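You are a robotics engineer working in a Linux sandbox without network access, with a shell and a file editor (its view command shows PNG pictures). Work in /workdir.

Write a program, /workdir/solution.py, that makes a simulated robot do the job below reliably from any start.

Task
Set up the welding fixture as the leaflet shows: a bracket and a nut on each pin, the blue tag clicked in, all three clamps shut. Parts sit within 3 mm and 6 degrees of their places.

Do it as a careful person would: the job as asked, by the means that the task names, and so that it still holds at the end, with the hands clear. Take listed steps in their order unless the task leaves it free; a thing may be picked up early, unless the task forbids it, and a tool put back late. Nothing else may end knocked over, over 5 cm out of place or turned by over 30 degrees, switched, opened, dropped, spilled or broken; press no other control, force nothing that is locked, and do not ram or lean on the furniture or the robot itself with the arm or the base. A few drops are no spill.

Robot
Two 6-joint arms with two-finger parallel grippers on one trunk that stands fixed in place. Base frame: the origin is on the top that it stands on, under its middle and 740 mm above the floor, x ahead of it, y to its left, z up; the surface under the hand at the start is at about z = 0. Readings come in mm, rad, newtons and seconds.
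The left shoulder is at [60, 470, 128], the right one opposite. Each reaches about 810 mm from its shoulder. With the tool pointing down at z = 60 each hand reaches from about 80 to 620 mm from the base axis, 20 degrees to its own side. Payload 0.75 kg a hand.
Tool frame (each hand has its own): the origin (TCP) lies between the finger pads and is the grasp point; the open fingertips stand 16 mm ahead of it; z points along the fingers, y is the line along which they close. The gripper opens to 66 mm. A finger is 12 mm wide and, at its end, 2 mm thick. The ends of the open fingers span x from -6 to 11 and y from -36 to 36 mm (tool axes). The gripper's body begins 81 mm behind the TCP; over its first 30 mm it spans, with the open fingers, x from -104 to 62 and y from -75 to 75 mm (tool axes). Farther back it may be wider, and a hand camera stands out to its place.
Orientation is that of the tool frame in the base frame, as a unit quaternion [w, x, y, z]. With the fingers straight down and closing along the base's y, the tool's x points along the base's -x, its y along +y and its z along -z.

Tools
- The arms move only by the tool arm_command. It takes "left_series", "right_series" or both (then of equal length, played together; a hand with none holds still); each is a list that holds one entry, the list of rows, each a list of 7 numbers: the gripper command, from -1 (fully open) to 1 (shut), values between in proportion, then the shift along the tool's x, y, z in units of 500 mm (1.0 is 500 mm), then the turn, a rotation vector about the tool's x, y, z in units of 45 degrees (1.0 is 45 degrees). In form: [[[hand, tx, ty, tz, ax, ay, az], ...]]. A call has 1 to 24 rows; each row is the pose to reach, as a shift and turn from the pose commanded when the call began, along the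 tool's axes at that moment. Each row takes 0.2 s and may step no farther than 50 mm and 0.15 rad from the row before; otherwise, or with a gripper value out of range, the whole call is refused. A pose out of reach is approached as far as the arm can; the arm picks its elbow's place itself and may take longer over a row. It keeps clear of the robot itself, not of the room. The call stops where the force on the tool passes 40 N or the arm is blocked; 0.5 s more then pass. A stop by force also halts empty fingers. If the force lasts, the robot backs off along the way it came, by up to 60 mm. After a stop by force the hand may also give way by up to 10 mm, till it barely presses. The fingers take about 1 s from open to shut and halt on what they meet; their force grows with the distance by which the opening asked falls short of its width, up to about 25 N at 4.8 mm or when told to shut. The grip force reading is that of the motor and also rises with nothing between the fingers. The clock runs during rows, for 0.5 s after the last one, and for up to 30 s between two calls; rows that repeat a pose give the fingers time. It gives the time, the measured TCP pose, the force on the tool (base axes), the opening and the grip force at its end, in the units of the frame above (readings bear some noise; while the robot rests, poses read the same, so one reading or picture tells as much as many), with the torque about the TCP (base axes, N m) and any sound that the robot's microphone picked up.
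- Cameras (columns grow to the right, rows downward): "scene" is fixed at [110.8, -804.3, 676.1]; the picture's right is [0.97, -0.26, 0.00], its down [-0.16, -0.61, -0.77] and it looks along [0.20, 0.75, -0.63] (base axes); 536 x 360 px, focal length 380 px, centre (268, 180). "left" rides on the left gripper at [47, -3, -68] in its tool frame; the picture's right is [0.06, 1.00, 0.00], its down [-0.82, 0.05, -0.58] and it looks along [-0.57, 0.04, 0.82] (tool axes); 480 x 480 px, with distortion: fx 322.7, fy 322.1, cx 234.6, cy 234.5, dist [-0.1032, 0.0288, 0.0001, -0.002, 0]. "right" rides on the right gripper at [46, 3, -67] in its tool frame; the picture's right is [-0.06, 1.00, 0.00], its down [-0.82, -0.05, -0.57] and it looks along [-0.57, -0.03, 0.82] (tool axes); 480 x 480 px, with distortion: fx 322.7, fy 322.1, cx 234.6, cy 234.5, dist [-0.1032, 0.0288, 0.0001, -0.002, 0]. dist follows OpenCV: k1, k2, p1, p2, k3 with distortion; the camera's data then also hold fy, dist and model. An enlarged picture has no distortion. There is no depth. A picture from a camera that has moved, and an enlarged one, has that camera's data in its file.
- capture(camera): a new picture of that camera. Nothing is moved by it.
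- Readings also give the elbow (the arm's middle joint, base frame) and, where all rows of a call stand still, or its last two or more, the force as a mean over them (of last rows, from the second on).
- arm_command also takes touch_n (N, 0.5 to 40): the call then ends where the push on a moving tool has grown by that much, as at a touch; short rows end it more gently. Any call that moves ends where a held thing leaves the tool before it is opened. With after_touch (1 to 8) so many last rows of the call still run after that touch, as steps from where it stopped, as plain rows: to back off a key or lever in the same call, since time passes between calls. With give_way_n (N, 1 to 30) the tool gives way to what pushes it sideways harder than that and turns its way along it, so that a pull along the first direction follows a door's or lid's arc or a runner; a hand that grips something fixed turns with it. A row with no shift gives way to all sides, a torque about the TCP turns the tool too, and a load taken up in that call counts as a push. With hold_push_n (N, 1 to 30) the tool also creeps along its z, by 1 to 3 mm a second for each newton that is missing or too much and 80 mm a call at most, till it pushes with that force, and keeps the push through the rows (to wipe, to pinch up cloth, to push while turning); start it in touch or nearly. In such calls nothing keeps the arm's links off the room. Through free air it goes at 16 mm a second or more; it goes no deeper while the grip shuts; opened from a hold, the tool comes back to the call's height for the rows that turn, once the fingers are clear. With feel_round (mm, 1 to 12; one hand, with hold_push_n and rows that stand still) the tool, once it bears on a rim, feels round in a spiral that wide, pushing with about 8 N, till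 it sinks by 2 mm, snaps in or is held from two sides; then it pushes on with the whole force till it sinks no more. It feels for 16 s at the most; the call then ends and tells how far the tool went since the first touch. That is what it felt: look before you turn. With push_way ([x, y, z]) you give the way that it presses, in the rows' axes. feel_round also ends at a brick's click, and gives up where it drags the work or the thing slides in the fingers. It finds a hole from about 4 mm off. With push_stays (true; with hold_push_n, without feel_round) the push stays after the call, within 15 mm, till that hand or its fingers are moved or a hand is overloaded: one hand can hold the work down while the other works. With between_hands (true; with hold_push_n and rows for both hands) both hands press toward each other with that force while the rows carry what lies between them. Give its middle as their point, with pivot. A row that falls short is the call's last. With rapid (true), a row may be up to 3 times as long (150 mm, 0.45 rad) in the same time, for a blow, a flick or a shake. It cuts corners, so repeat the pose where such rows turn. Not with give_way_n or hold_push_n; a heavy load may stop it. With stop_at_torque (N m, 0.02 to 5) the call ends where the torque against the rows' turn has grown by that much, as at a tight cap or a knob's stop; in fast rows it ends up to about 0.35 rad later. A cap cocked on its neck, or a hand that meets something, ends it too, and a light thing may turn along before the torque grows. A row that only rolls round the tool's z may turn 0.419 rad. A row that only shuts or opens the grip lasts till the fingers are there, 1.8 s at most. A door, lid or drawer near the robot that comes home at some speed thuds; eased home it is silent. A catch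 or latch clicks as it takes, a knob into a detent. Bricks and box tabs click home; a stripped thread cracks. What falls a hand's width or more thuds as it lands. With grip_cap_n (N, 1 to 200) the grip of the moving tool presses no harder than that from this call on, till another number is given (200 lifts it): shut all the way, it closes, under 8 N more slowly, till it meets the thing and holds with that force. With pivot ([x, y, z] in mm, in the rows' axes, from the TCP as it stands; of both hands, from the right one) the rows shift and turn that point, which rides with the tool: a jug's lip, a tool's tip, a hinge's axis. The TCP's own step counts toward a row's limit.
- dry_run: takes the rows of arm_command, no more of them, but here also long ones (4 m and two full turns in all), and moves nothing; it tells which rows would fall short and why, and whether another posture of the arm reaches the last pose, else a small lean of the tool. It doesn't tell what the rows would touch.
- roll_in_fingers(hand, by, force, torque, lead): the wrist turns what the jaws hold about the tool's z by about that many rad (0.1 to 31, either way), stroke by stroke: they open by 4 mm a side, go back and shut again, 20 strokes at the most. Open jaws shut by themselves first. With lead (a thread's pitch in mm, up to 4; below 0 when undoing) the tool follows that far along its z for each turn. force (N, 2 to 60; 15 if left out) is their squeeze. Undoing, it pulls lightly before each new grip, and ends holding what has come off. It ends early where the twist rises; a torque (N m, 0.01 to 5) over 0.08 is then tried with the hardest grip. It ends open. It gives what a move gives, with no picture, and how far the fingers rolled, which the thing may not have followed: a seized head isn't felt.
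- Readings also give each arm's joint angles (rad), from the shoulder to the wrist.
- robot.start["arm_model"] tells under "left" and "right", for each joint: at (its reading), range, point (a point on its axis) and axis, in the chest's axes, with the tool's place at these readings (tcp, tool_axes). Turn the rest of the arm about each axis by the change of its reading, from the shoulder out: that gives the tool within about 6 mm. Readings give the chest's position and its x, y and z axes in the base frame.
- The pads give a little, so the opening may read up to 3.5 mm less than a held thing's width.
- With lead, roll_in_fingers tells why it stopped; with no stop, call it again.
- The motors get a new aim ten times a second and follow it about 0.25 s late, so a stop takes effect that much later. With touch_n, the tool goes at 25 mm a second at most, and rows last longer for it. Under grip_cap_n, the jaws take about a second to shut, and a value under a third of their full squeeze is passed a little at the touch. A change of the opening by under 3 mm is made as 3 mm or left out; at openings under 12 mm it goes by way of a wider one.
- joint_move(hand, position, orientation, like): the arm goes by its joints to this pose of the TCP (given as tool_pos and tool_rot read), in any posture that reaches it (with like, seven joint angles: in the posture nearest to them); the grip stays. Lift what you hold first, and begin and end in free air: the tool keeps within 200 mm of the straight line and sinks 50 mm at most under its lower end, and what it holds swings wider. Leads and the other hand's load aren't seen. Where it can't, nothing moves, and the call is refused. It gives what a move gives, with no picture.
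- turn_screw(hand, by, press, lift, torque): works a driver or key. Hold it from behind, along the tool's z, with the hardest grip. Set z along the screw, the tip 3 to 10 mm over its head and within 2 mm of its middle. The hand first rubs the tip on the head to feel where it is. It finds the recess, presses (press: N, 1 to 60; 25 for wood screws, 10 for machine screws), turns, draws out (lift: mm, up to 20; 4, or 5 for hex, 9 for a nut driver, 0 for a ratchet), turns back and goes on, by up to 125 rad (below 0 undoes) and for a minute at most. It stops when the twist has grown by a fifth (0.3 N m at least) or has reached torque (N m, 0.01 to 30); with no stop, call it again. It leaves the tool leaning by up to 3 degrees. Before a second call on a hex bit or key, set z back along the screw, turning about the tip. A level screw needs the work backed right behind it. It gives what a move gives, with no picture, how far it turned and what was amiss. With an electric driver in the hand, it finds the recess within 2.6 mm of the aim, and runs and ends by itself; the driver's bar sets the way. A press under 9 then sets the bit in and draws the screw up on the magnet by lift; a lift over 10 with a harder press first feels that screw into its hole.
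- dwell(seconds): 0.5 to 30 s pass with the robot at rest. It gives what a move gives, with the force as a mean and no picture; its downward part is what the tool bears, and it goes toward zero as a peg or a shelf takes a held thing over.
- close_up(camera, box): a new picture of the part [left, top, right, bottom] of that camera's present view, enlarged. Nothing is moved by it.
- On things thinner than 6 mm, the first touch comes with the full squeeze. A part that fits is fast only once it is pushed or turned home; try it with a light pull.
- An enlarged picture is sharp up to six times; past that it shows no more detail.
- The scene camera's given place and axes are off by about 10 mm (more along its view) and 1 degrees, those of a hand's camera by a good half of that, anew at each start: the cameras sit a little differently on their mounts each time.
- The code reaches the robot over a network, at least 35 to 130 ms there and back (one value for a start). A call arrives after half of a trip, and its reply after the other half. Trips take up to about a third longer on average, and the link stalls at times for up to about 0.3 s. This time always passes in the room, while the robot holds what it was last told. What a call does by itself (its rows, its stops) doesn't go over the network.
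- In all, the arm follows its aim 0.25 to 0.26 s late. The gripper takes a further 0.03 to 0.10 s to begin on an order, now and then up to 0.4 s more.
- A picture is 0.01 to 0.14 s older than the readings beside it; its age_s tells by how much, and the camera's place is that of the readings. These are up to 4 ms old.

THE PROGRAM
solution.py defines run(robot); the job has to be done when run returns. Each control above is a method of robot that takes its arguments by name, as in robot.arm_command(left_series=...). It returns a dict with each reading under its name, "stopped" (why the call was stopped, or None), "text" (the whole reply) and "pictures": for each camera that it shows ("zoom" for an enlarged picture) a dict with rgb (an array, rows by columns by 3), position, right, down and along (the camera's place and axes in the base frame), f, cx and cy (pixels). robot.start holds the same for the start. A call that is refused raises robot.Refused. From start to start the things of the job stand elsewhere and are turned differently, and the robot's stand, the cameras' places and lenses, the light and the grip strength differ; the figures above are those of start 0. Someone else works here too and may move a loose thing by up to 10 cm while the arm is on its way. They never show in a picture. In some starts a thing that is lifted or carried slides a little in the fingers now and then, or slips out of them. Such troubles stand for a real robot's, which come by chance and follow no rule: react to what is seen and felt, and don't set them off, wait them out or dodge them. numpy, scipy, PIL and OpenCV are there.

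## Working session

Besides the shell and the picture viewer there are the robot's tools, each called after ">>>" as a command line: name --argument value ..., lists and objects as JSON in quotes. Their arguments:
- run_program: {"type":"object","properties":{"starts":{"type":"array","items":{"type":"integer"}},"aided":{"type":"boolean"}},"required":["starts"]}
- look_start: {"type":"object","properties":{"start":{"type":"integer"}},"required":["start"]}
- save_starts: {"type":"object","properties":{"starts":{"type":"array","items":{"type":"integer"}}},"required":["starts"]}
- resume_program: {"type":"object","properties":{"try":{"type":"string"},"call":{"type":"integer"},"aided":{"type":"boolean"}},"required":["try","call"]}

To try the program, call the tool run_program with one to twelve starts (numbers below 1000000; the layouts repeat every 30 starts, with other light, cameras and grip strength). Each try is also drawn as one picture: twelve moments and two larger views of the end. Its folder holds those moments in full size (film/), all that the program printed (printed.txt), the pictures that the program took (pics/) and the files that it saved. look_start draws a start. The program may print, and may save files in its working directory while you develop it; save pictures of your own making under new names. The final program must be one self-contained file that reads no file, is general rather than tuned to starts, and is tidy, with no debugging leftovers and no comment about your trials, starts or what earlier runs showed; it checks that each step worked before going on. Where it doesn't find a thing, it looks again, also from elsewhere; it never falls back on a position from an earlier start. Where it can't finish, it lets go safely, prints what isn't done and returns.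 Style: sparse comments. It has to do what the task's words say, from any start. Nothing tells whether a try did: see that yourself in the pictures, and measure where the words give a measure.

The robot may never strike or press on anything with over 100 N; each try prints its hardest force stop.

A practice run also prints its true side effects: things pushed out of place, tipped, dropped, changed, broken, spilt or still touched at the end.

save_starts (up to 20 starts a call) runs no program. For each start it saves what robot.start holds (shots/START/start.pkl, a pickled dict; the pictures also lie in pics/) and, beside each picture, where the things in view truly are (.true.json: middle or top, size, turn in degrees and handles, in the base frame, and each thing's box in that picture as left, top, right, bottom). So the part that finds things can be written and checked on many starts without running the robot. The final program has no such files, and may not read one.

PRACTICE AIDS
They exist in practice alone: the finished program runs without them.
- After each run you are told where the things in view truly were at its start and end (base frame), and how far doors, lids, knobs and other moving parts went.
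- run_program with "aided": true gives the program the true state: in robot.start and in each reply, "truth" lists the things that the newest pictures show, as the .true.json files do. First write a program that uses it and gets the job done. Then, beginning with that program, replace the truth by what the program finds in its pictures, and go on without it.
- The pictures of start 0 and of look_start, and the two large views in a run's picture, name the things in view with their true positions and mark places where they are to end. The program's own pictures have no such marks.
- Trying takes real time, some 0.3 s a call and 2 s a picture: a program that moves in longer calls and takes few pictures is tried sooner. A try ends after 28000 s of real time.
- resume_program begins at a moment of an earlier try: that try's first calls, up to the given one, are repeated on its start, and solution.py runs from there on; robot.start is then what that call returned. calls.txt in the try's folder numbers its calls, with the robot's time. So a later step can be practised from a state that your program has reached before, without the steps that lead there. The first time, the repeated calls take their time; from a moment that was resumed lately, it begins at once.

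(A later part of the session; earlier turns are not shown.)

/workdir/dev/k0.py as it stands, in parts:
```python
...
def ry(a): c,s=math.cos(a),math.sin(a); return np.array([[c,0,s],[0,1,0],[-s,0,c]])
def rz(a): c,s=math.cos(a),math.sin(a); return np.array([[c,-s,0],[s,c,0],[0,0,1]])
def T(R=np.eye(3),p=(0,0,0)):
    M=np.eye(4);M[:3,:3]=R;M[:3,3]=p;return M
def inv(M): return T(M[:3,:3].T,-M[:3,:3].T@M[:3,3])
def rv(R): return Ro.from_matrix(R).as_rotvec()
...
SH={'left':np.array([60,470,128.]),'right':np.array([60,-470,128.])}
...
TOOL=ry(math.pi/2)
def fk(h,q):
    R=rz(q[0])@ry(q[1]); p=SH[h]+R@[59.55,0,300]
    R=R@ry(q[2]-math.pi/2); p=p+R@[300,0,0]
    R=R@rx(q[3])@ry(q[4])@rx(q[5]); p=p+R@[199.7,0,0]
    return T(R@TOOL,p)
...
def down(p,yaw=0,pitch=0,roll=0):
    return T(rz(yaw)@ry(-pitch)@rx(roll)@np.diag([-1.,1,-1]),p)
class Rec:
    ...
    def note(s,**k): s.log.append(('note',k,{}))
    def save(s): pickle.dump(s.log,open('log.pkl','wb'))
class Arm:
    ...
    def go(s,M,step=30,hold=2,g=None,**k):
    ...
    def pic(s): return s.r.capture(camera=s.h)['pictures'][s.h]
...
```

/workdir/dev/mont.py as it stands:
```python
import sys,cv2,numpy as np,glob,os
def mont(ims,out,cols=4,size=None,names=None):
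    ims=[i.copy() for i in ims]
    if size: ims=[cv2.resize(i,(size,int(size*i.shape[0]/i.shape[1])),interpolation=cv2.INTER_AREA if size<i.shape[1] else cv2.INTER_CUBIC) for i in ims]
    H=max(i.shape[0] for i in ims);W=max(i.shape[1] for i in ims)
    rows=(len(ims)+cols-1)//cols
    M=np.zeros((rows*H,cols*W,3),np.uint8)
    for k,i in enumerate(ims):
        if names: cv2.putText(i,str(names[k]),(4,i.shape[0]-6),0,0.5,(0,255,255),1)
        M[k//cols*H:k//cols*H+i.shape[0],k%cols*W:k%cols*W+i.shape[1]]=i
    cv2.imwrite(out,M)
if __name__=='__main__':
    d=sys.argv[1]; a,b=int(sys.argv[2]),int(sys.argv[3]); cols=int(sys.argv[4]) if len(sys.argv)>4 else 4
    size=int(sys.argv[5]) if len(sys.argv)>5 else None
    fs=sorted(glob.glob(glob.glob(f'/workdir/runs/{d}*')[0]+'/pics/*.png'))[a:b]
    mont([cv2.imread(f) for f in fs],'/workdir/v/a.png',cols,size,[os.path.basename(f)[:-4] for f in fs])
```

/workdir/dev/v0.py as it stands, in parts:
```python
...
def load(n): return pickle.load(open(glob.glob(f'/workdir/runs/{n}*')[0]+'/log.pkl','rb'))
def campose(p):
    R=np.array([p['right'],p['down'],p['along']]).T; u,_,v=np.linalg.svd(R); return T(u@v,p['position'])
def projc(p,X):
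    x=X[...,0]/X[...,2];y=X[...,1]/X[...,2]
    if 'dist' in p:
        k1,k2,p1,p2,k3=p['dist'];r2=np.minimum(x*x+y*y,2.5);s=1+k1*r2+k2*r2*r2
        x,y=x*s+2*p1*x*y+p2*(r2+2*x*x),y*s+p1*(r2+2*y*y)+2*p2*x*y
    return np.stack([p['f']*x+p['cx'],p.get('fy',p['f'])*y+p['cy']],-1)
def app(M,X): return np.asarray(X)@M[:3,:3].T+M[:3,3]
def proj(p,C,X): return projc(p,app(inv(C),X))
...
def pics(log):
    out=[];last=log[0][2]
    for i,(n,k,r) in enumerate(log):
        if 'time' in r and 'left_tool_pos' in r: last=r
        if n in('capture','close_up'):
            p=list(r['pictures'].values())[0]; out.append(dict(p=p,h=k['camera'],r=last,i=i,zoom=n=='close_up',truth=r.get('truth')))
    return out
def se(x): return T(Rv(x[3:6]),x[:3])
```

View /workdir/v/a.png

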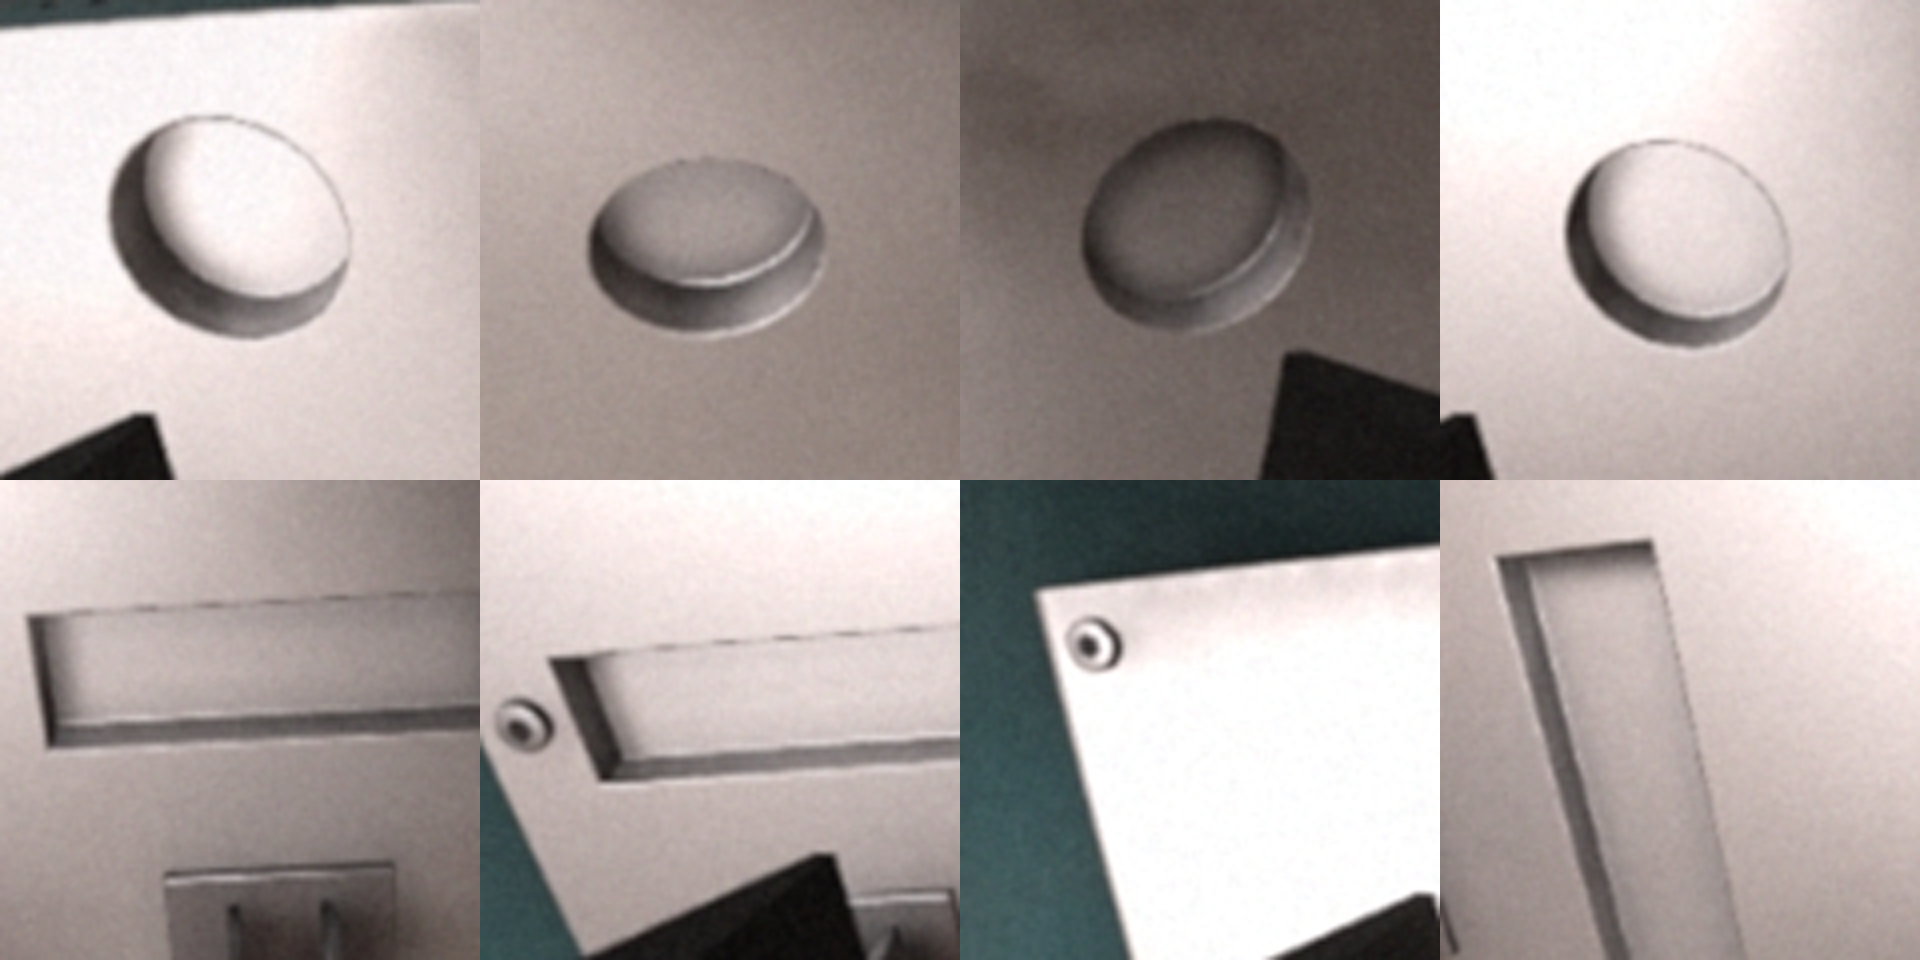

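```bash
cd /workdir; cat >> dev/v0.py <<'E'
def line(a,b,step=4,m=1.5):
    a=np.array(a,float);b=np.array(b,float);L=np.linalg.norm(b-a);d=(b-a)/L
    return a,b,L,d
def prep(p,s=0.7):
    if 'F' not in p: p['F']=cv2.GaussianBlur(p['rgb'].astype(np.float32),(0,0),s)
    return p['F']
def profiles(F,uv,n,R,st=0.5,tw=(-1,0,1)):
    s=np.arange(-R,R+1e-6,st); t=np.stack([-n[:,1],n[:,0]],1); acc=0
    for w in tw:
        q=(uv+w*t)[:,None,:]+s[None,:,None]*n[:,None,:]
        acc=acc+cv2.remap(F,q[...,0].astype(np.float32),q[...,1].astype(np.float32),cv2.INTER_LINEAR,borderMode=cv2.BORDER_REPLICATE)
    return s,acc/len(tw)
def peak(s,g,sig):
    lm=np.zeros_like(g); lm[:,1:-1]=np.where((g[:,1:-1]>=g[:,:-2])&(g[:,1:-1]>g[:,2:]),g[:,1:-1],0)
    k=np.clip(np.argmax(lm*np.exp(-0.5*(s/sig)**2),1),1,len(s)-2); i=np.arange(len(g))
    a,b,c=g[i,k-1],g[i,k],g[i,k+1]
    return s[k]+np.clip(0.5*(a-c)/np.minimum(a-2*b+c,-1e-6),-1,1)*(s[1]-s[0]),lm[i,k]
E
cat > dev/fitplate.py <<'E'
from v0 import *
from scipy.optimize import least_squares
P=[q for q in pics(load('006'))]
use=[0,1,2,3,4,5,6,7,8,9,10]
names='xf xb w r dep tx ty tr s0 s1 sl sdep'.split()
g0=np.array([-85,152,165,16,8,-62,-52,13,63,87,41,8.])
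def model(g):
    xf,xb,w,r,dep,tx,ty,tr,s0,s1,sl,sdep=g
    X=[];D=[];N=[];K=[]
    def seg(a,b,nrm,k,n):
        a=np.array(a,float);b=np.array(b,float);t=(np.arange(n)+1)/(n+1)
        X.append(a+t[:,None]*(b-a));D.append(np.tile((b-a)/np.linalg.norm(b-a),(n,1)));N.append(np.tile(nrm,(n,1)));K.append(np.full(n,k))
    def circ(c,r,k):
        a=np.arange(32)*np.pi/16;u=np.c_[np.cos(a),np.sin(a),0*a]
        X.append(np.array(c)+r*u);D.append(np.c_[-u[:,1],u[:,0],0*a]);N.append(-u);K.append(np.full(32,k))
    seg((xf,-w,0),(xf,w,0),(-1,0,0),0,50);seg((xb,-w,0),(xb,w,0),(1,0,0),0,50);seg((xf,-w,0),(xb,-w,0),(0,-1,0),0,40);seg((xf,w,0),(xb,w,0),(0,1,0),0,40)
    for y in(-100,0,100):
        for z,k in((0,1),(-1,2)):
            circ((0,y,z*dep),r,k);zz=z*sdep
            seg((s0,y-sl,zz),(s0,y+sl,zz),(1,0,0),k,16);seg((s1,y-sl,zz),(s1,y+sl,zz),(-1,0,0),k,16)
            seg((s0,y-sl,zz),(s1,y-sl,zz),(0,1,0),k,6);seg((s0,y+sl,zz),(s1,y+sl,zz),(0,-1,0),k,6)
    circ((tx,ty,0),tr,1);circ((tx,ty,-dep),tr,2)
    return map(np.concatenate,(X,D,N,K))
O=T(p=(290,0,20))
C0=[inv(O)@campose(P[i]['p']) for i in use]
def measure(p,C,g,R):
    X,D,N,K=model(g); F=prep(p)
    Xc=app(inv(C),X);uv=projc(p,Xc);t=proj(p,C,X+0.1*D)-uv;t/=np.linalg.norm(t,axis=1)[:,None];n=np.c_[-t[:,1],t[:,0]]
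    v=C[:3,3]-X;face=(v*N).sum(1)/np.linalg.norm(v,axis=1)
    ok=(Xc[:,2]>20)&(uv>4).all(1)&(uv<475).all(1)&((K!=2)|(face>0.2))
    s,pr=profiles(F,uv,n,R+1.5)
    gr=np.linalg.norm(np.gradient(pr,s,axis=1),axis=2)/1.73
    L=pr.mean(2);rid=np.zeros_like(L);rid[:,3:-3]=np.minimum(L[:,:-6],L[:,6:])-L[:,3:-3]
    near=(K==1)&(face<0.03)
    gr=np.where(near[:,None],rid,gr)
    d,a=peak(s,gr,R/1.5)
    ok&=(a>2.5)&(L.min(1)>38)
    return ok,uv+d[:,None]*n,n,near
def init(p,C,g):
    X,D,N,K=model(g);F=prep(p,1.5);G=np.sqrt(sum(cv2.Sobel(F[...,c],-1,1,0)**2+cv2.Sobel(F[...,c],-1,0,1)**2 for c in range(3)));del p['F']
    G=np.minimum(G,80);G[cv2.erode(F.max(2),np.ones((9,9)))<45]=15;best=(-1,None)
    G=cv2.GaussianBlur(G,(0,0),1.5)
    for dz in(-10,0,10):
      for dx in range(-20,21,2):
        for dy in range(-20,21,2):
            c=T(p=(dx,dy,dz))@C;uv=proj(p,c,X[K<2]);ok=(uv>0).all(1)&(uv<479).all(1);u=uv[ok].round().astype(int)
            sc=G[u[:,1],u[:,0]].mean()
            if sc>best[0]:best=(sc,c)
    return best[1]
Cs=[init(P[i]['p'],C,g0) for i,C in zip(use,C0)]
g=g0.copy()
for R in[8,6,5,4,3,2,2,2]:
    M=[measure(P[i]['p'],C,g,R) for i,C in zip(use,Cs)]
    def res(x):
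        X=next(model(x[:12]));o=[(x[:12]-g)*(1 if R>4 else .01)]
        for j,i in enumerate(use):
            ok,q,n,_=M[j];o.append(((proj(P[i]['p'],Cs[j]@se(x[12+6*j:18+6*j]*[1,1,1,.005,.005,.005]),X[ok])-q[ok])*n[ok]).sum(1))
        return np.concatenate(o)
    r=least_squares(res,np.r_[g,np.zeros(6*len(use))],loss='cauchy',f_scale=R/5,max_nfev=15)
    g=r.x[:12];Cs=[C@se(r.x[12+6*j:18+6*j]*[1,1,1,.005,.005,.005]) for j,C in enumerate(Cs)]
    print(R,np.median(abs(r.fun)),len(r.fun),dict(zip(names,g.round(2).tolist())))
ims=[]
for j,i in enumerate(use):
    E=O@Cs[j]@inv(O@C0[j]);print(i,(Cs[j]-C0[j])[:3,3],np.degrees(rv(E[:3,:3])))
    im=P[i]['p']['rgb'][...,::-1].copy();uv=proj(P[i]['p'],Cs[j],next(model(g)))
    for u,o in zip(uv,M[j][0]):
        if o: cv2.circle(im,tuple(u.round().astype(int).tolist()),1,(0,0,255),-1)
    ims.append(im)
mont(ims,'/workdir/v/a.png',4,360)
pickle.dump([O@C for C in Cs],open('/workdir/dev/cams006.pkl','wb'))
E
cd dev; time python3 fitplate.py
```

```text
8 0.42718625787667897 3493 {'xf': -84.77, 'xb': 154.05, 'w': 159.66, 'r': 15.21, 'dep': 9.58, 'tx': -61.94, 'ty': -50.39, 'tr': 12.22, 's0': 62.51, 's1': 86.74, 'sl': 39.81, 'sdep': 8.57}
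6 0.3418542558096798 3609 {'xf': -84.72, 'xb': 154.25, 'w': 159.3, 'r': 15.3, 'dep': 10.18, 'tx': -61.95, 'ty': -50.14, 'tr': 12.37, 's0': 62.27, 's1': 86.65, 'sl': 39.6, 'sdep': 8.85}
5 0.32627667760412965 3608 {'xf': -84.74, 'xb': 154.17, 'w': 159.27, 'r': 15.32, 'dep': 10.31, 'tx': -61.94, 'ty': -50.07, 'tr': 12.42, 's0': 62.27, 's1': 86.59, 'sl': 39.62, 'sdep': 8.83}
4 0.3168040097993287 3591 {'xf': -84.7, 'xb': 154.07, 'w': 159.22, 'r': 15.32, 'dep': 10.31, 'tx': -61.91, 'ty': -50.07, 'tr': 12.42, 's0': 62.23, 's1': 86.57, 'sl': 39.59, 'sdep': 8.86}
3 0.3030153328379107 3576 {'xf': -84.68, 'xb': 153.97, 'w': 159.16, 'r': 15.34, 'dep': 10.36, 'tx': -61.87, 'ty': -50.09, 'tr': 12.45, 's0': 62.16, 's1': 86.5, 'sl': 39.57, 'sdep': 8.8}
2 0.2753651937356474 3561 {'xf': -84.67, 'xb': 154.03, 'w': 159.1, 'r': 15.35, 'dep': 10.34, 'tx': -61.84, 'ty': -50.17, 'tr': 12.5, 's0': 62.1, 's1': 86.51, 'sl': 39.46, 'sdep': 8.73}
2 0.27952079075012326 3554 {'xf': -84.68, 'xb': 154.02, 'w': 159.12, 'r': 15.36, 'dep': 10.37, 'tx': -61.83, 'ty': -50.16, 'tr': 12.51, 's0': 62.09, 's1': 86.5, 'sl': 39.49, 'sdep': 8.72}
2 0.27327686903673043 3554 {'xf': -84.67, 'xb': 154.08, 'w': 159.12, 'r': 15.37, 'dep': 10.45, 'tx': -61.82, 'ty': -50.17, 'tr': 12.52, 's0': 62.12, 's1': 86.54, 'sl': 39.48, 'sdep': 8.72}
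0 [-10.57   4.78 -16.11] [ 0.33 -3.07 -0.59]
1 [-14.24   5.14 -16.9 ] [-0.05 -2.94 -0.91]
2 [ -9.87   1.86 -15.24] [ 0.27 -3.2   0.6 ]
3 [-10.87   4.29 -16.29] [ 0.37 -3.06 -0.52]
4 [ -8.63   3.87 -15.76] [ 0.41 -3.2  -0.18]
5 [ -7.46   5.   -14.21] [ 0.62 -3.02 -0.13]
6 [ -5.58   6.63 -12.65] [ 0.44 -2.53  0.08]
7 [ -6.09   6.92 -12.33] [-0.   -3.13  0.11]
8 [ -9.58   2.88 -14.45] [ 0.46 -2.8   0.6 ]
9 [ -9.63   3.85 -15.87] [ 0.06 -3.11 -0.27]
10 [ -4.65   9.34 -10.66] [-1.56 -1.9  -0.22]
real	0m17.801s
user	0m27.305s
sys	0m0.318s
```

View /workdir/v/a.png

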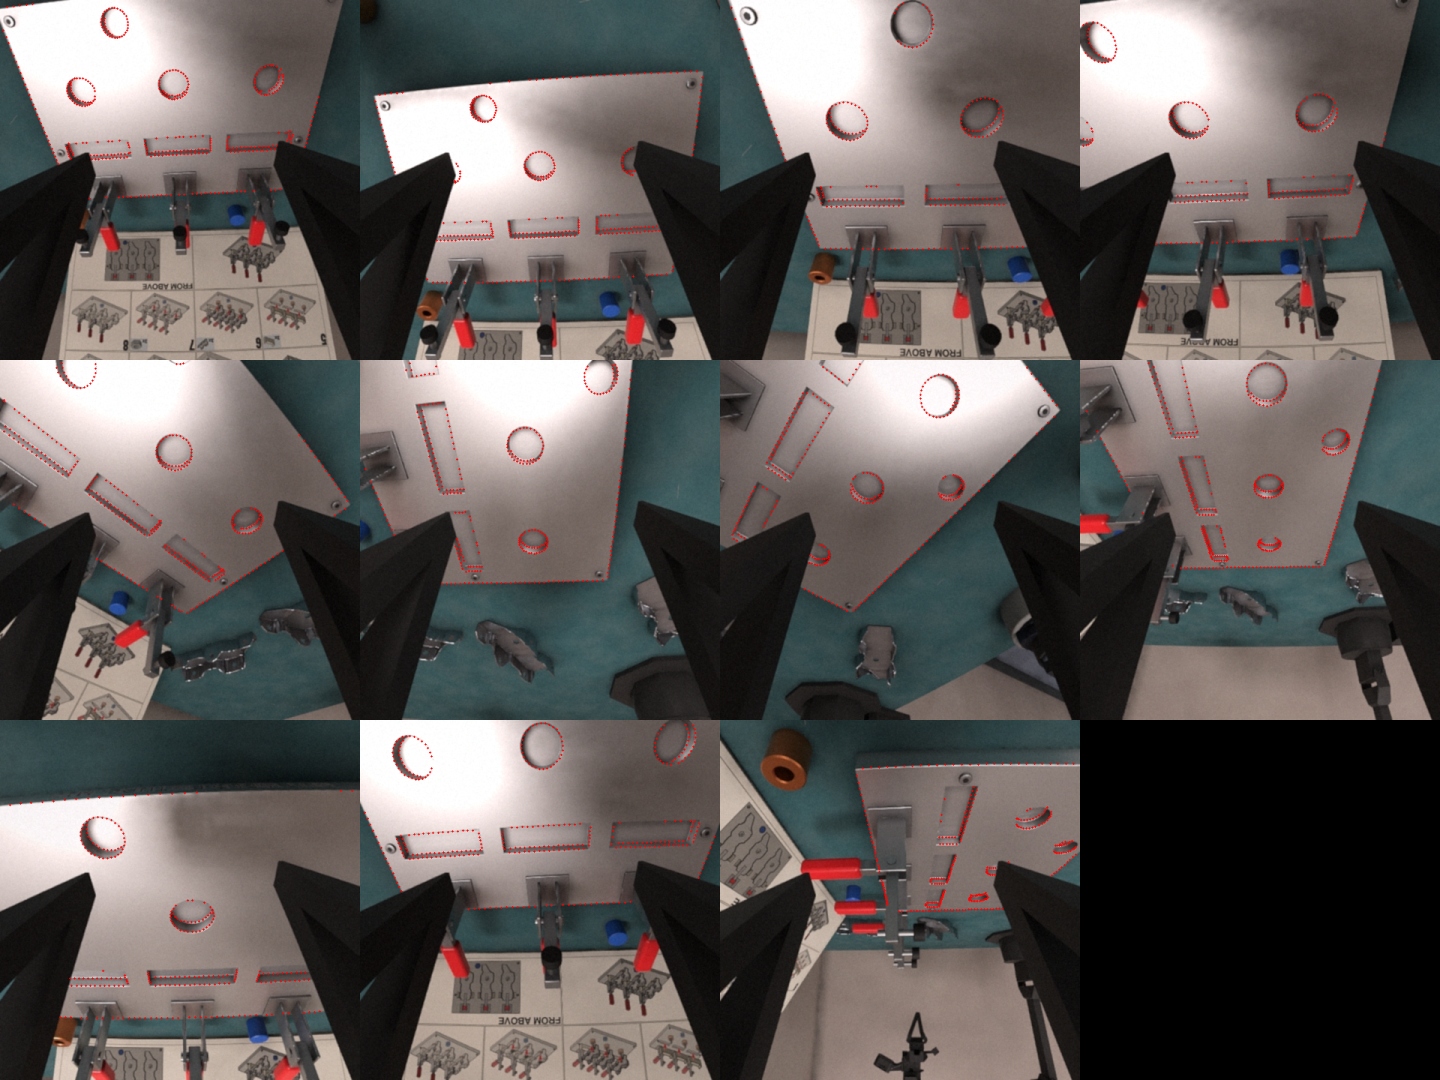

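```bash
cd /workdir/dev; python3 - <<'E'
s=open('fitplate.py').read()
s=s.replace("names='xf xb w r dep tx ty tr s0 s1 sl sdep'","names='xf xb w r dep tx ty tr s0 s1 sl sdep sy wy df dfy cx cy k1 k2'")
s=s.replace("g0=np.array([-85,152,165,16,8,-62,-52,13,63,87,41,8.])","g0=np.array([-85,154.5,160,15.5,10,-62,-50,12.5,62,87,40,9.,0,0,0,0,0,0,0,0])")
s=s.replace("s0,s1,sl,sdep=g","s0,s1,sl,sdep,sy,wy=g[:14]")
s=s.replace("circ((0,y,z*dep),r,k);zz=z*sdep","circ((0,y0,z*dep),r,k);zz=z*sdep;y=y0+sy").replace("for y in(-100,0,100)","for y0 in(-100,0,100)")
s=s.replace("seg((xf,-w,0),(xf,w,0),(-1,0,0),0,50);seg((xb,-w,0),(xb,w,0),(1,0,0),0,50);seg((xf,-w,0),(xb,-w,0),(0,-1,0),0,40);seg((xf,w,0),(xb,w,0),(0,1,0),0,40)","seg((xf,-w,0),(xf,w,0),(-1,0,0),0,50);seg((xb,-w,0),(xb,w,0),(1,0,0),0,50);seg((xf,wy-w,0),(xb,wy-w,0),(0,-1,0),0,40);seg((xf,wy+w,0),(xb,wy+w,0),(0,1,0),0,40)")
s=s.replace("x[:12]","x[:20]").replace("12+6*j:18+6*j","20+6*j:26+6*j")
s=s.replace("O=T(","def lens(p,g):\n    q=dict(p);q['f']+=g[14];q['fy']+=g[15];q['cx']+=g[16];q['cy']+=g[17];q['dist']=p['dist']+[g[18]/100,g[19]/100,0,0,0];return q\nO=T(")
s=s.replace("measure(P[i]['p'],C,g,R)","measure(lens(P[i]['p'],g),C,g,R)").replace("o.append(((proj(P[i]['p'],Cs","o.append(((proj(lens(P[i]['p'],x),Cs")
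s=s.replace("[8,6,5,4,3,2,2,2]","[8,6,4,3,2,2,2]")
open('fitplate2.py','w').write(s)
E
python3 fitplate2.py | tail -13
```

```text
2 0.2735999722011302 3581 {'xf': -84.59, 'xb': 153.97, 'w': 158.98, 'r': 15.36, 'dep': 10.36, 'tx': -61.89, 'ty': -50.16, 'tr': 12.45, 's0': 62.09, 's1': 86.48, 'sl': 39.47, 'sdep': 8.68, 'sy': -0.2, 'wy': -0.19, 'df': -3.9, 'dfy': -3.73, 'cx': -0.54, 'cy': -6.97, 'k1': -0.04, 'k2': 0.14}
2 0.27484406236520914 3579 {'xf': -84.58, 'xb': 153.95, 'w': 158.96, 'r': 15.36, 'dep': 10.33, 'tx': -61.89, 'ty': -50.15, 'tr': 12.45, 's0': 62.08, 's1': 86.48, 'sl': 39.46, 'sdep': 8.68, 'sy': -0.22, 'wy': -0.2, 'df': -3.66, 'dfy': -3.42, 'cx': -0.68, 'cy': -6.9, 'k1': -0.04, 'k2': 0.14}
0 [ -8.72   4.58 -20.52] [ 0.28 -2.03 -0.64]
1 [-14.89   4.79 -21.02] [-0.07 -2.17 -0.98]
2 [ -8.88   1.62 -18.55] [ 0.18 -2.27  0.45]
3 [ -9.57   4.08 -19.14] [ 0.36 -1.99 -0.61]
4 [ -7.39   4.06 -19.42] [-0.26 -2.48 -0.23]
5 [ -6.96   6.15 -17.77] [-0.42 -2.97 -0.19]
6 [ -6.52   7.91 -15.88] [-0.38 -3.34  0.06]
7 [ -5.49   9.6  -15.47] [-1.13 -3.04  0.02]
8 [ -8.94   1.92 -18.71] [ 0.47 -2.19  0.49]
9 [ -8.3    3.89 -19.4 ] [-0.02 -2.1  -0.36]
10 [ -4.75  12.63 -12.45] [-2.79 -1.93 -0.32]
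```

```bash
cd /workdir/dev; cat >> fitplate.py <<'E'
X,D,N,K=model(g)
ims=[]
top=np.zeros((1000,1350,3),np.uint8)
acc=np.zeros(len(X));cnt=np.zeros(len(X))
for j,i in enumerate(use):
    ok,q,n,near=M[j];p=P[i]['p'];uv=proj(p,Cs[j],X);e=((q-uv)*n).sum(1)
    if i in(0,2,4,5,8,9):
        im=cv2.resize(p['rgb'][:360,:,::-1],None,fx=1.3,fy=1.3)
        for u,o,ee,nn,nr in zip(uv,ok,e,n,near):
            if o: cv2.line(im,tuple((u*1.3).round().astype(int).tolist()),tuple(((u+ee*nn*12)*1.3).round().astype(int).tolist()),(255,0,0) if nr else (0,0,255),1)
        ims.append(im)
mont(ims,'/workdir/v/a.png',3)
E
python3 fitplate.py >/dev/null
```

```text
(no output)
```

View /workdir/v/a.png

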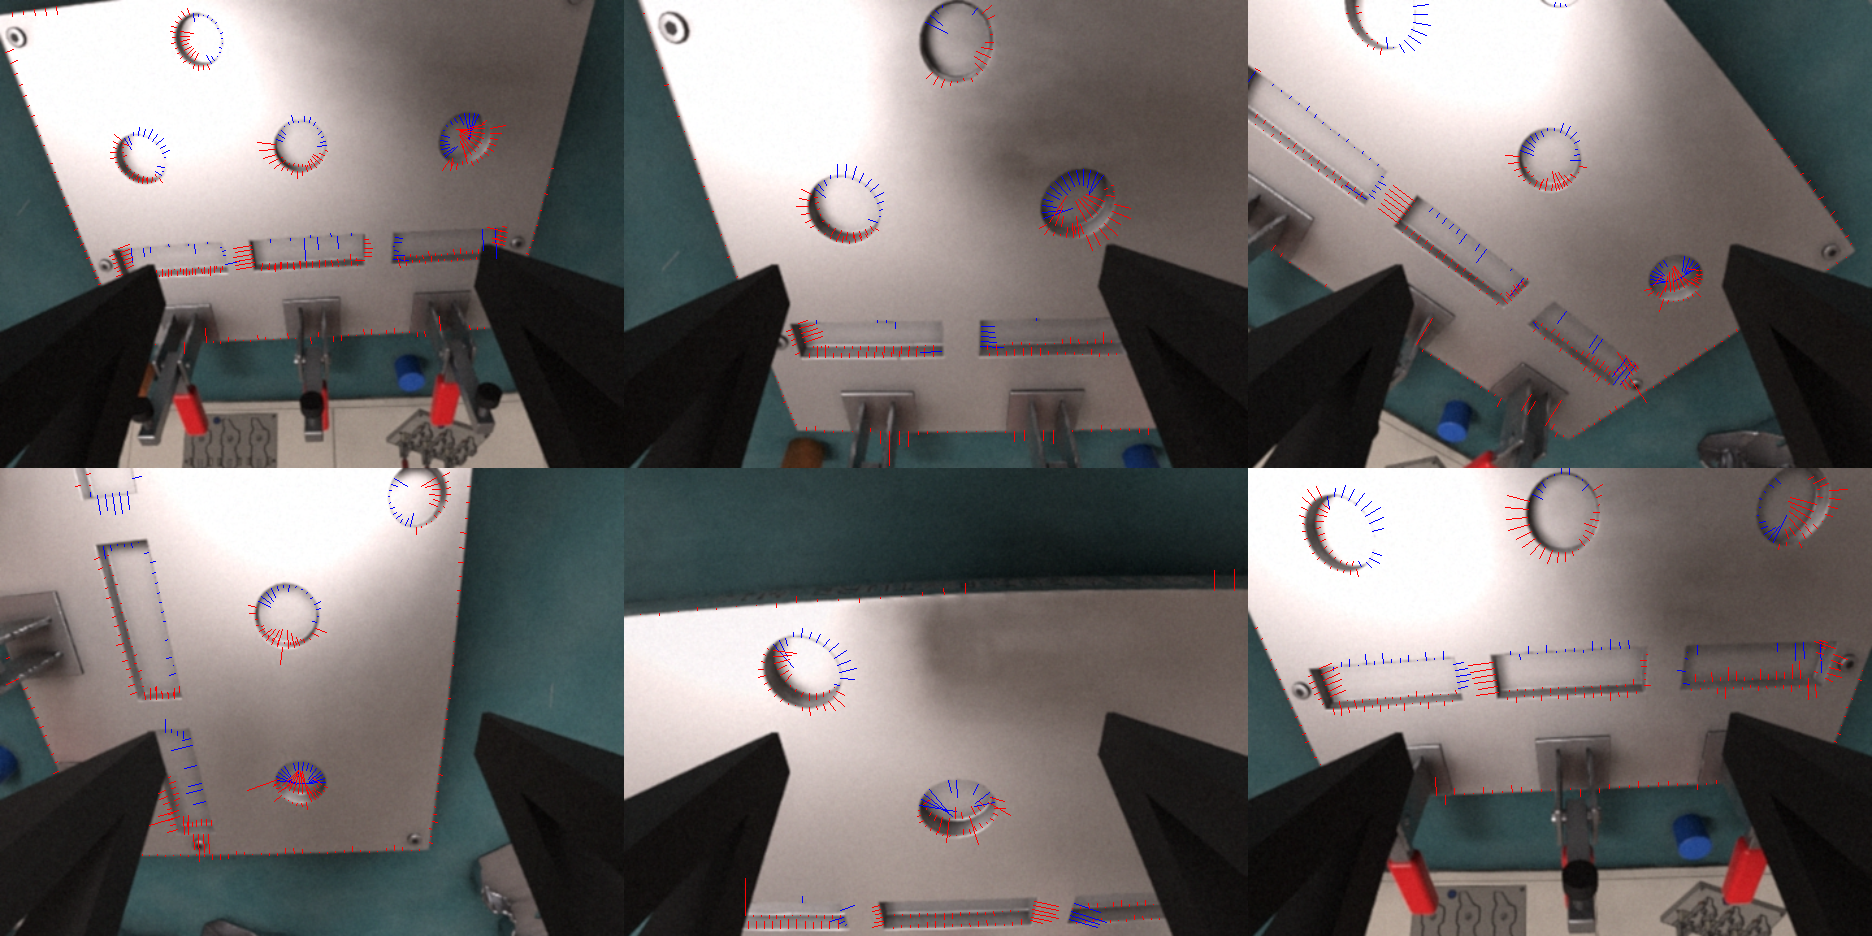

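```bash
cd /workdir/dev; python3 - <<'E'
s=open('fitplate.py').read()
a=s.index("names=");b=s.index("O=T(")
s=s[:a]+'''
names='xb dep sdep'.split()+[f'{n}{i}' for i in range(4) for n in 'xyr']+[f'{n}{i}' for i in range(3) for n in ['sa','sb','ya','yb']]+'df dfy cx cy k1'.split()
g0=np.array([155,10,9]+[0,-100,15.5,0,0,15.5,0,100,15.5,-62,-50,12.5]+[62,87,-140,-60,62,87,-40,40,62,87,60,140.]+[0]*5)
NG=len(g0)
import os
LW=float(os.environ.get('LW',100))
def lens(p,g):
    g=g[NG-5:];q=dict(p);q['f']+=g[0];q['fy']+=g[0]+g[1];q['cx']+=g[2];q['cy']+=g[3];q['dist']=p['dist']+[g[4]/100,0,0,0,0];return q
def model(g):
    xf=-85;w=160;xb,dep,sdep=g[:3]
    X=[];D=[];N=[];K=[]
    def seg(a,b,nrm,k,n):
        a=np.array(a,float);b=np.array(b,float);t=(np.arange(n)+1)/(n+1)
        X.append(a+t[:,None]*(b-a));D.append(np.tile((b-a)/np.linalg.norm(b-a),(n,1)));N.append(np.tile(nrm,(n,1)));K.append(np.full(n,k))
    def circ(c,r,k):
        a=np.arange(32)*np.pi/16;u=np.c_[np.cos(a),np.sin(a),0*a]
        X.append(np.array(c)+r*u);D.append(np.c_[-u[:,1],u[:,0],0*a]);N.append(-u);K.append(np.full(32,k))
    seg((xf,-w,0),(xf,w,0),(-1,0,0),0,50);seg((xb,-w,0),(xb,w,0),(1,0,0),0,50);seg((xf,-w,0),(xb,-w,0),(0,-1,0),0,40);seg((xf,w,0),(xb,w,0),(0,1,0),0,40)
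    for z,k in((0,1),(-1,2)):
        for x,y,r in g[3:15].reshape(4,3): circ((x,y,z*dep),r,k)
        zz=z*sdep
        for s0,s1,ya,yb in g[15:27].reshape(3,4):
            seg((s0,ya,zz),(s0,yb,zz),(1,0,0),k,16);seg((s1,ya,zz),(s1,yb,zz),(-1,0,0),k,16)
            seg((s0,ya,zz),(s1,ya,zz),(0,1,0),k,6);seg((s0,yb,zz),(s1,yb,zz),(0,-1,0),k,6)
    return map(np.concatenate,(X,D,N,K))
'''+s[b:]
s=s.replace("x[:12]","x[:NG]").replace("12+6*j:18+6*j","NG+6*j:NG+6+6*j")
s=s.replace("measure(P[i]['p'],C,g,R)","measure(lens(P[i]['p'],g),C,g,R)").replace("o.append(((proj(P[i]['p'],Cs","o.append(((proj(lens(P[i]['p'],x[:NG]),Cs").replace("p=P[i]['p'];uv=proj","p=lens(P[i]['p'],g);uv=proj")
s=s.replace("*(1 if R>4 else .01)]","*(1 if R>4 else .01),x[NG-5:NG]*LW]").replace("[8,6,5,4,3,2,2,2]","[8,6,4,4,3,2,2]").replace("ok&=(a>2.5)","ok&=(a>2.5)&~near")
open('fitplate2.py','w').write(s)
E
python3 fitplate2.py | tail -12;  LW=0.01 python3 fitplate2.py | tail -12
```

```text
2 0.18149994527455968 2859 {'xb': 155.03, 'dep': 10.91, 'sdep': 8.62, 'x0': -0.08, 'y0': -100.27, 'r0': 15.8, 'x1': -0.17, 'y1': -0.44, 'r1': 15.78, 'x2': -0.14, 'y2': 99.42, 'r2': 15.68, 'x3': -61.98, 'y3': -50.33, 'r3': 12.82, 'sa0': 62.13, 'sb0': 87.14, 'ya0': -140.43, 'yb0': -60.07, 'sa1': 62.0, 'sb1': 87.18, 'ya1': -40.78, 'yb1': 39.7, 'sa2': 61.82, 'sb2': 87.14, 'ya2': 64.91, 'yb2': 140.05, 'df': 0.0, 'dfy': -0.0, 'cx': 0.0, 'cy': -0.0, 'k1': -0.0}
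0 [-10.18   4.75 -14.37] [ 0.35 -2.93 -0.61]
1 [-14.35   4.85 -15.51] [ 0.   -2.91 -0.89]
2 [ -9.19   2.39 -13.74] [ 0.16 -2.97  0.46]
3 [-10.23   5.17 -14.45] [ 0.28 -2.8  -0.64]
4 [ -8.69   3.75 -14.73] [ 0.42 -3.2  -0.17]
5 [ -7.72   5.48 -12.9 ] [ 0.5  -3.07 -0.17]
6 [ -6.82   6.84 -10.73] [ 0.34 -2.9   0.09]
7 [ -5.59   7.44 -10.85] [-0.11 -3.01  0.04]
8 [ -9.84   3.56 -13.64] [ 0.25 -2.76  0.33]
9 [-10.12   3.87 -14.96] [ 0.04 -3.24 -0.28]
10 [-3.68  7.38 -8.8 ] [-1.65 -1.84 -0.15]
2 0.1748425219973808 2849 {'xb': 155.13, 'dep': 11.01, 'sdep': 8.74, 'x0': 0.09, 'y0': -100.31, 'r0': 15.82, 'x1': -0.03, 'y1': -0.48, 'r1': 15.78, 'x2': -0.05, 'y2': 99.41, 'r2': 15.69, 'x3': -61.91, 'y3': -50.39, 'r3': 12.81, 'sa0': 62.47, 'sb0': 87.36, 'ya0': -140.41, 'yb0': -60.2, 'sa1': 62.35, 'sb1': 87.37, 'ya1': -40.76, 'yb1': 39.73, 'sa2': 62.18, 'sb2': 87.28, 'ya2': 36.63, 'yb2': 140.08, 'df': -1.56, 'dfy': -2.31, 'cx': 0.44, 'cy': 0.83, 'k1': 0.08}
0 [ -6.43   4.71 -14.  ] [ 0.4  -2.55 -0.57]
1 [-10.73   5.12 -16.07] [-0.01 -2.4  -0.9 ]
2 [ -6.87   2.41 -13.7 ] [ 0.18 -2.64  0.48]
3 [ -7.85   4.89 -14.14] [ 0.38 -2.45 -0.57]
4 [ -6.42   5.66 -14.54] [ 0.2  -2.89 -0.07]
5 [ -7.63   8.48 -12.67] [ 0.08 -3.02 -0.11]
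6 [ -8.67   9.   -10.69] [ 0.05 -3.09  0.06]
7 [ -5.26   9.73 -10.03] [-0.34 -2.93  0.12]
8 [ -8.21   3.56 -13.45] [ 0.29 -2.44  0.36]
9 [ -7.     3.79 -14.63] [ 0.1  -2.84 -0.23]
10 [-3.78  9.04 -8.71] [-1.61 -1.88 -0.13]
```

```bash
cd /workdir; cat >> dev/k0.py <<'E'
LO=np.array([-3.054,-1.815,0.035,-3.054,-1.8326,-3.054]);HI=np.array([3.054,1.2217,3.1067,3.054,2.199,3.054])
L1=math.hypot(59.55,300);A1=math.atan2(59.55,300)
def ik(h,M):
    w=M[:3,3]-199.7*M[:3,2]-SH[h];r=math.hypot(w[0],w[1]);d=math.hypot(r,w[2])
    if d>L1+300-1: return None
    q0=math.atan2(w[1],w[0]);b=math.acos((L1**2+d*d-9e4)/(2*L1*d));e=math.acos((L1**2+9e4-d*d)/(600*L1))
    q1=math.atan2(r,w[2])-b-A1;q2=math.pi-e+A1
    W=(rz(q0)@ry(q1+q2-math.pi/2)).T@M[:3,:3]@TOOL.T
    return np.array([q0,q1,q2,math.atan2(W[1,0],-W[2,0]),math.acos(np.clip(W[0,0],-1,1)),math.atan2(W[0,1],W[0,2])])
E
cat > dev/plate.py <<'E'
from v0 import *
ZP=20
def plate_model():
    X=[];D=[];N=[];K=[]
    def seg(a,b,nrm,k,n):
        a=np.array(a,float);b=np.array(b,float);t=(np.arange(n)+1)/(n+1)
        X.append(a+t[:,None]*(b-a));D.append(np.tile((b-a)/np.linalg.norm(b-a),(n,1)));N.append(np.tile(nrm,(n,1)));K.append(np.full(n,k))
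    def circ(c,r,k):
        a=np.arange(32)*np.pi/16;u=np.c_[np.cos(a),np.sin(a),0*a]
        X.append(np.array(c)+r*u);D.append(np.c_[-u[:,1],u[:,0],0*a]);N.append(-u);K.append(np.full(32,k))
    xf,xb,w,z=-85,155,160,ZP
    seg((xf,-w,z),(xf,w,z),(-1,0,0),0,60);seg((xb,-w,z),(xb,w,z),(1,0,0),0,50);seg((xf,-w,z),(xb,-w,z),(0,-1,0),0,45);seg((xf,w,z),(xb,w,z),(0,1,0),0,45)
    circ((-62,-50.2,z),12.8,1)
    for y in(-100.2,-0.2,99.8):
        circ((0,y,z),15.8,1);s0,s1,ya,yb=62,87.2,y-40.2,y+40.2
        seg((s0,ya,z),(s0,yb,z),(1,0,0),1,16);seg((s1,ya,z),(s1,yb,z),(-1,0,0),1,16)
        seg((s0,ya,z),(s1,ya,z),(0,1,0),1,6);seg((s0,yb,z),(s1,yb,z),(0,-1,0),1,6)
    return list(map(np.concatenate,(X,D,N,K)))
PM=plate_model()
def tealness(rgb):
    F=cv2.GaussianBlur(rgb.astype(np.float32),(0,0),1.2);return (F[...,1]-F[...,0])/(F[...,1]+F[...,0]+12)
def fmask():
    m=np.zeros((480,480),np.uint8)
    cv2.fillPoly(m,[np.array([(0,195),(90,140),(170,135),(175,240),(85,480),(0,480)]),np.array([(480,195),(390,140),(310,135),(305,240),(390,480),(480,480)])],1);return m>0
FM=fmask()
def find_plate(views):
    s=4;xs=np.arange(-100,750,s);ys=np.arange(-450,450,s);G=np.stack(np.meshgrid(xs,ys,indexing='ij'),-1)
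    A=np.zeros(G.shape[:2],np.float32);Rd=A.copy()
    for p,C in views:
        t=tealness(p['rgb']);f=p['rgb'].astype(np.float32)
        ref=np.percentile(t[~FM],80);m=np.where(t<ref-0.13,1,-1).astype(np.float32);m[FM]=0
        red=((f[...,0]>2.6*f[...,1])&(f[...,0]>2.2*f[...,2])&(f[...,0]>60)).astype(np.float32)
        for im,z,out in((m,ZP,A),(red,66,Rd)):
            Xc=app(inv(C),np.dstack([G,np.full(G.shape[:2],z)]));uv=projc(p,Xc).astype(np.float32)
            out+=cv2.remap(im,uv[...,0],uv[...,1],cv2.INTER_LINEAR)*(Xc[...,2]>50)
    A=np.clip(A,-1,1);Rd=cv2.dilate(np.clip(Rd,0,1),np.ones((5,5)));best=(-1e9,)
    k=np.stack(np.meshgrid(np.arange(-65,66)*s,np.arange(-65,66)*s,indexing='ij'),-1)
    for a in np.radians(np.arange(-30,31,2)):
        u=k@rz(a)[:2,:2];d=np.maximum(abs(u[...,0]-35)-120,abs(u[...,1])-160)
        K=np.where(d<0,np.where(d>-30,1,.4),np.where((d<25)&(u[...,0]<150),-1,0)).astype(np.float32)
        H=((abs(u[...,0]-200)<28)&(abs((u[...,1]+50)%100-50)<8)&(abs(u[...,1])<120)).astype(np.float32)
        S=cv2.filter2D(A,-1,K,borderType=0)/abs(K).sum()+.3*cv2.filter2D(Rd,-1,H,borderType=0)/H.sum()
        i=np.unravel_index(S.argmax(),S.shape)
        if S[i]>best[0]:best=(S[i],xs[i[0]],ys[i[1]],a)
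    return best
def measure(p,C,R):
    X,D,N,K=PM; F=prep(p)
    Xc=app(inv(C),X);uv=projc(p,Xc);t=proj(p,C,X+0.1*D)-uv;t/=np.linalg.norm(t,axis=1)[:,None];n=np.c_[-t[:,1],t[:,0]]
    v=C[:3,3]-X;face=(v*N).sum(1)/np.linalg.norm(v,axis=1)
    ok=(Xc[:,2]>20)&(uv>4).all(1)&(uv<475).all(1)&((K==0)|(face>0.12))
    s,pr=profiles(F,uv,n,R+1.5)
    gr=np.linalg.norm(np.gradient(pr,s,axis=1),axis=2)/1.73
    d,a=peak(s,gr,R/1.5)
    ok&=(a>2.5)&(pr.max(2).min(1)>np.where(K==0,30,38))&~((pr.max(2).min(1)<48)&FM[np.clip(uv[:,1],0,479).astype(int),np.clip(uv[:,0],0,479).astype(int)])
    return X[ok],(uv+d[:,None]*n)[ok],n[ok]
def coarse(p,C,rng=24):
    X,D,N,K=PM;F=cv2.GaussianBlur(p['rgb'].astype(np.float32),(0,0),1.5)
    G=np.sqrt(sum(cv2.Sobel(F[...,c],-1,1,0)**2+cv2.Sobel(F[...,c],-1,0,1)**2 for c in range(3)))
    G=np.minimum(G,80);G[(cv2.erode(F.max(2),np.ones((9,9)))<48)&FM]=15;G=cv2.GaussianBlur(G,(0,0),1.5)
    r=np.arange(-rng,rng+1,2.);S=np.stack(np.meshgrid(r,r,[-20,-10,0,10]),-1).reshape(-1,3)
    uv=proj(p,C,X[None,::2]-S[:,None]).astype(np.float32)
    sc=cv2.remap(G,uv[...,0],uv[...,1],cv2.INTER_LINEAR,borderValue=15).mean(1)
    return T(p=S[sc.argmax()])@C
def track(p,C,Rs=(9,7,5,4,3,2,2)):
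    for R in Rs:
        X,q,n=measure(p,C,R)
        for it in range(3):
            f=lambda x:((proj(p,C@se(x),X)-q)*n).sum(1)
            r=f(np.zeros(6));J=np.stack([(f(e*1e-4)-r)/1e-4 for e in np.eye(6)],1);w=1/(1+(r/(R/5))**2)
            H=J.T@(J*w[:,None])+np.diag([.01]*3+[1000]*3);C=C@se(-np.linalg.solve(H,J.T@(w*r)))
    return C,H,np.median(abs(r)),len(r)
E
cat > solution.py <<'E'
import sys; sys.path.insert(0,'/workdir/dev')
from plate import *
def run(robot):
    R=Rec(robot); rng=np.random.default_rng(1)
    try:
        A={'right':Arm(R,'right'),'left':Arm(R,'left')};sg={'right':-1,'left':1}
        views=[]
        for h in ['left','right']:
            a=A[h];s=sg[h];M=a.C.copy();M[2,3]=330;a.go(M)
            a.go(down([280,s*300,330],-s*.7),step=45)
        for h in ['left','right']:
            a=A[h];s=sg[h]
            a.go(down([260,s*110,330],-s*.9,-.1),step=45);p=a.pic();views.append((p,campose(p)))
            a.go(down([280,s*330,330],-s*.7),step=45)
        b=find_plate(views);print(b);R.note(plate=b)
        for h in ['left','right']:
            a=A[h];s=sg[h];n=0
            while n<22:
                yaw=-s*rng.uniform(-.5,2.6);pit=rng.uniform(-.35,.45);roll=rng.uniform(-.25,.25)
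                tgt=np.array([b[1]+rng.uniform(-30,60),b[2]+rng.uniform(-110,110),20])
                M=down([0,0,0],yaw,pit,roll);d=M[:3,:3]@[-.3,0,.95];z=rng.uniform(150,290)
                M[:3,3]=tgt-d*(z+48)/-d[2]-M[:3,:3]@[47,0,-68]
                q=ik(h,M)
                if q is None or q[2]<.55 or (q<LO+.1).any() or (q>HI-.1).any() or M[0,3]>b[1]+70 or M[0,3]<170 or M[2,3]<150: continue
                a.go(M,step=45,hold=2);a.pic();n+=1
            a.go(down([280,s*330,330],-s*.7),step=45)
    finally: R.save()
E
cd dev; python3 - <<'E'
from plate import *
for q in ([.3,.2,1.2,.3,1.4,.5],[1.3,-.2,1.9,-.5,1.0,-2.5]): print(ik('left',fk('left',q)))
E
```

```text
[0.3 0.2 1.2 0.3 1.4 0.5]
[ 1.3 -0.2  1.9 -0.5  1.  -2.5]
```

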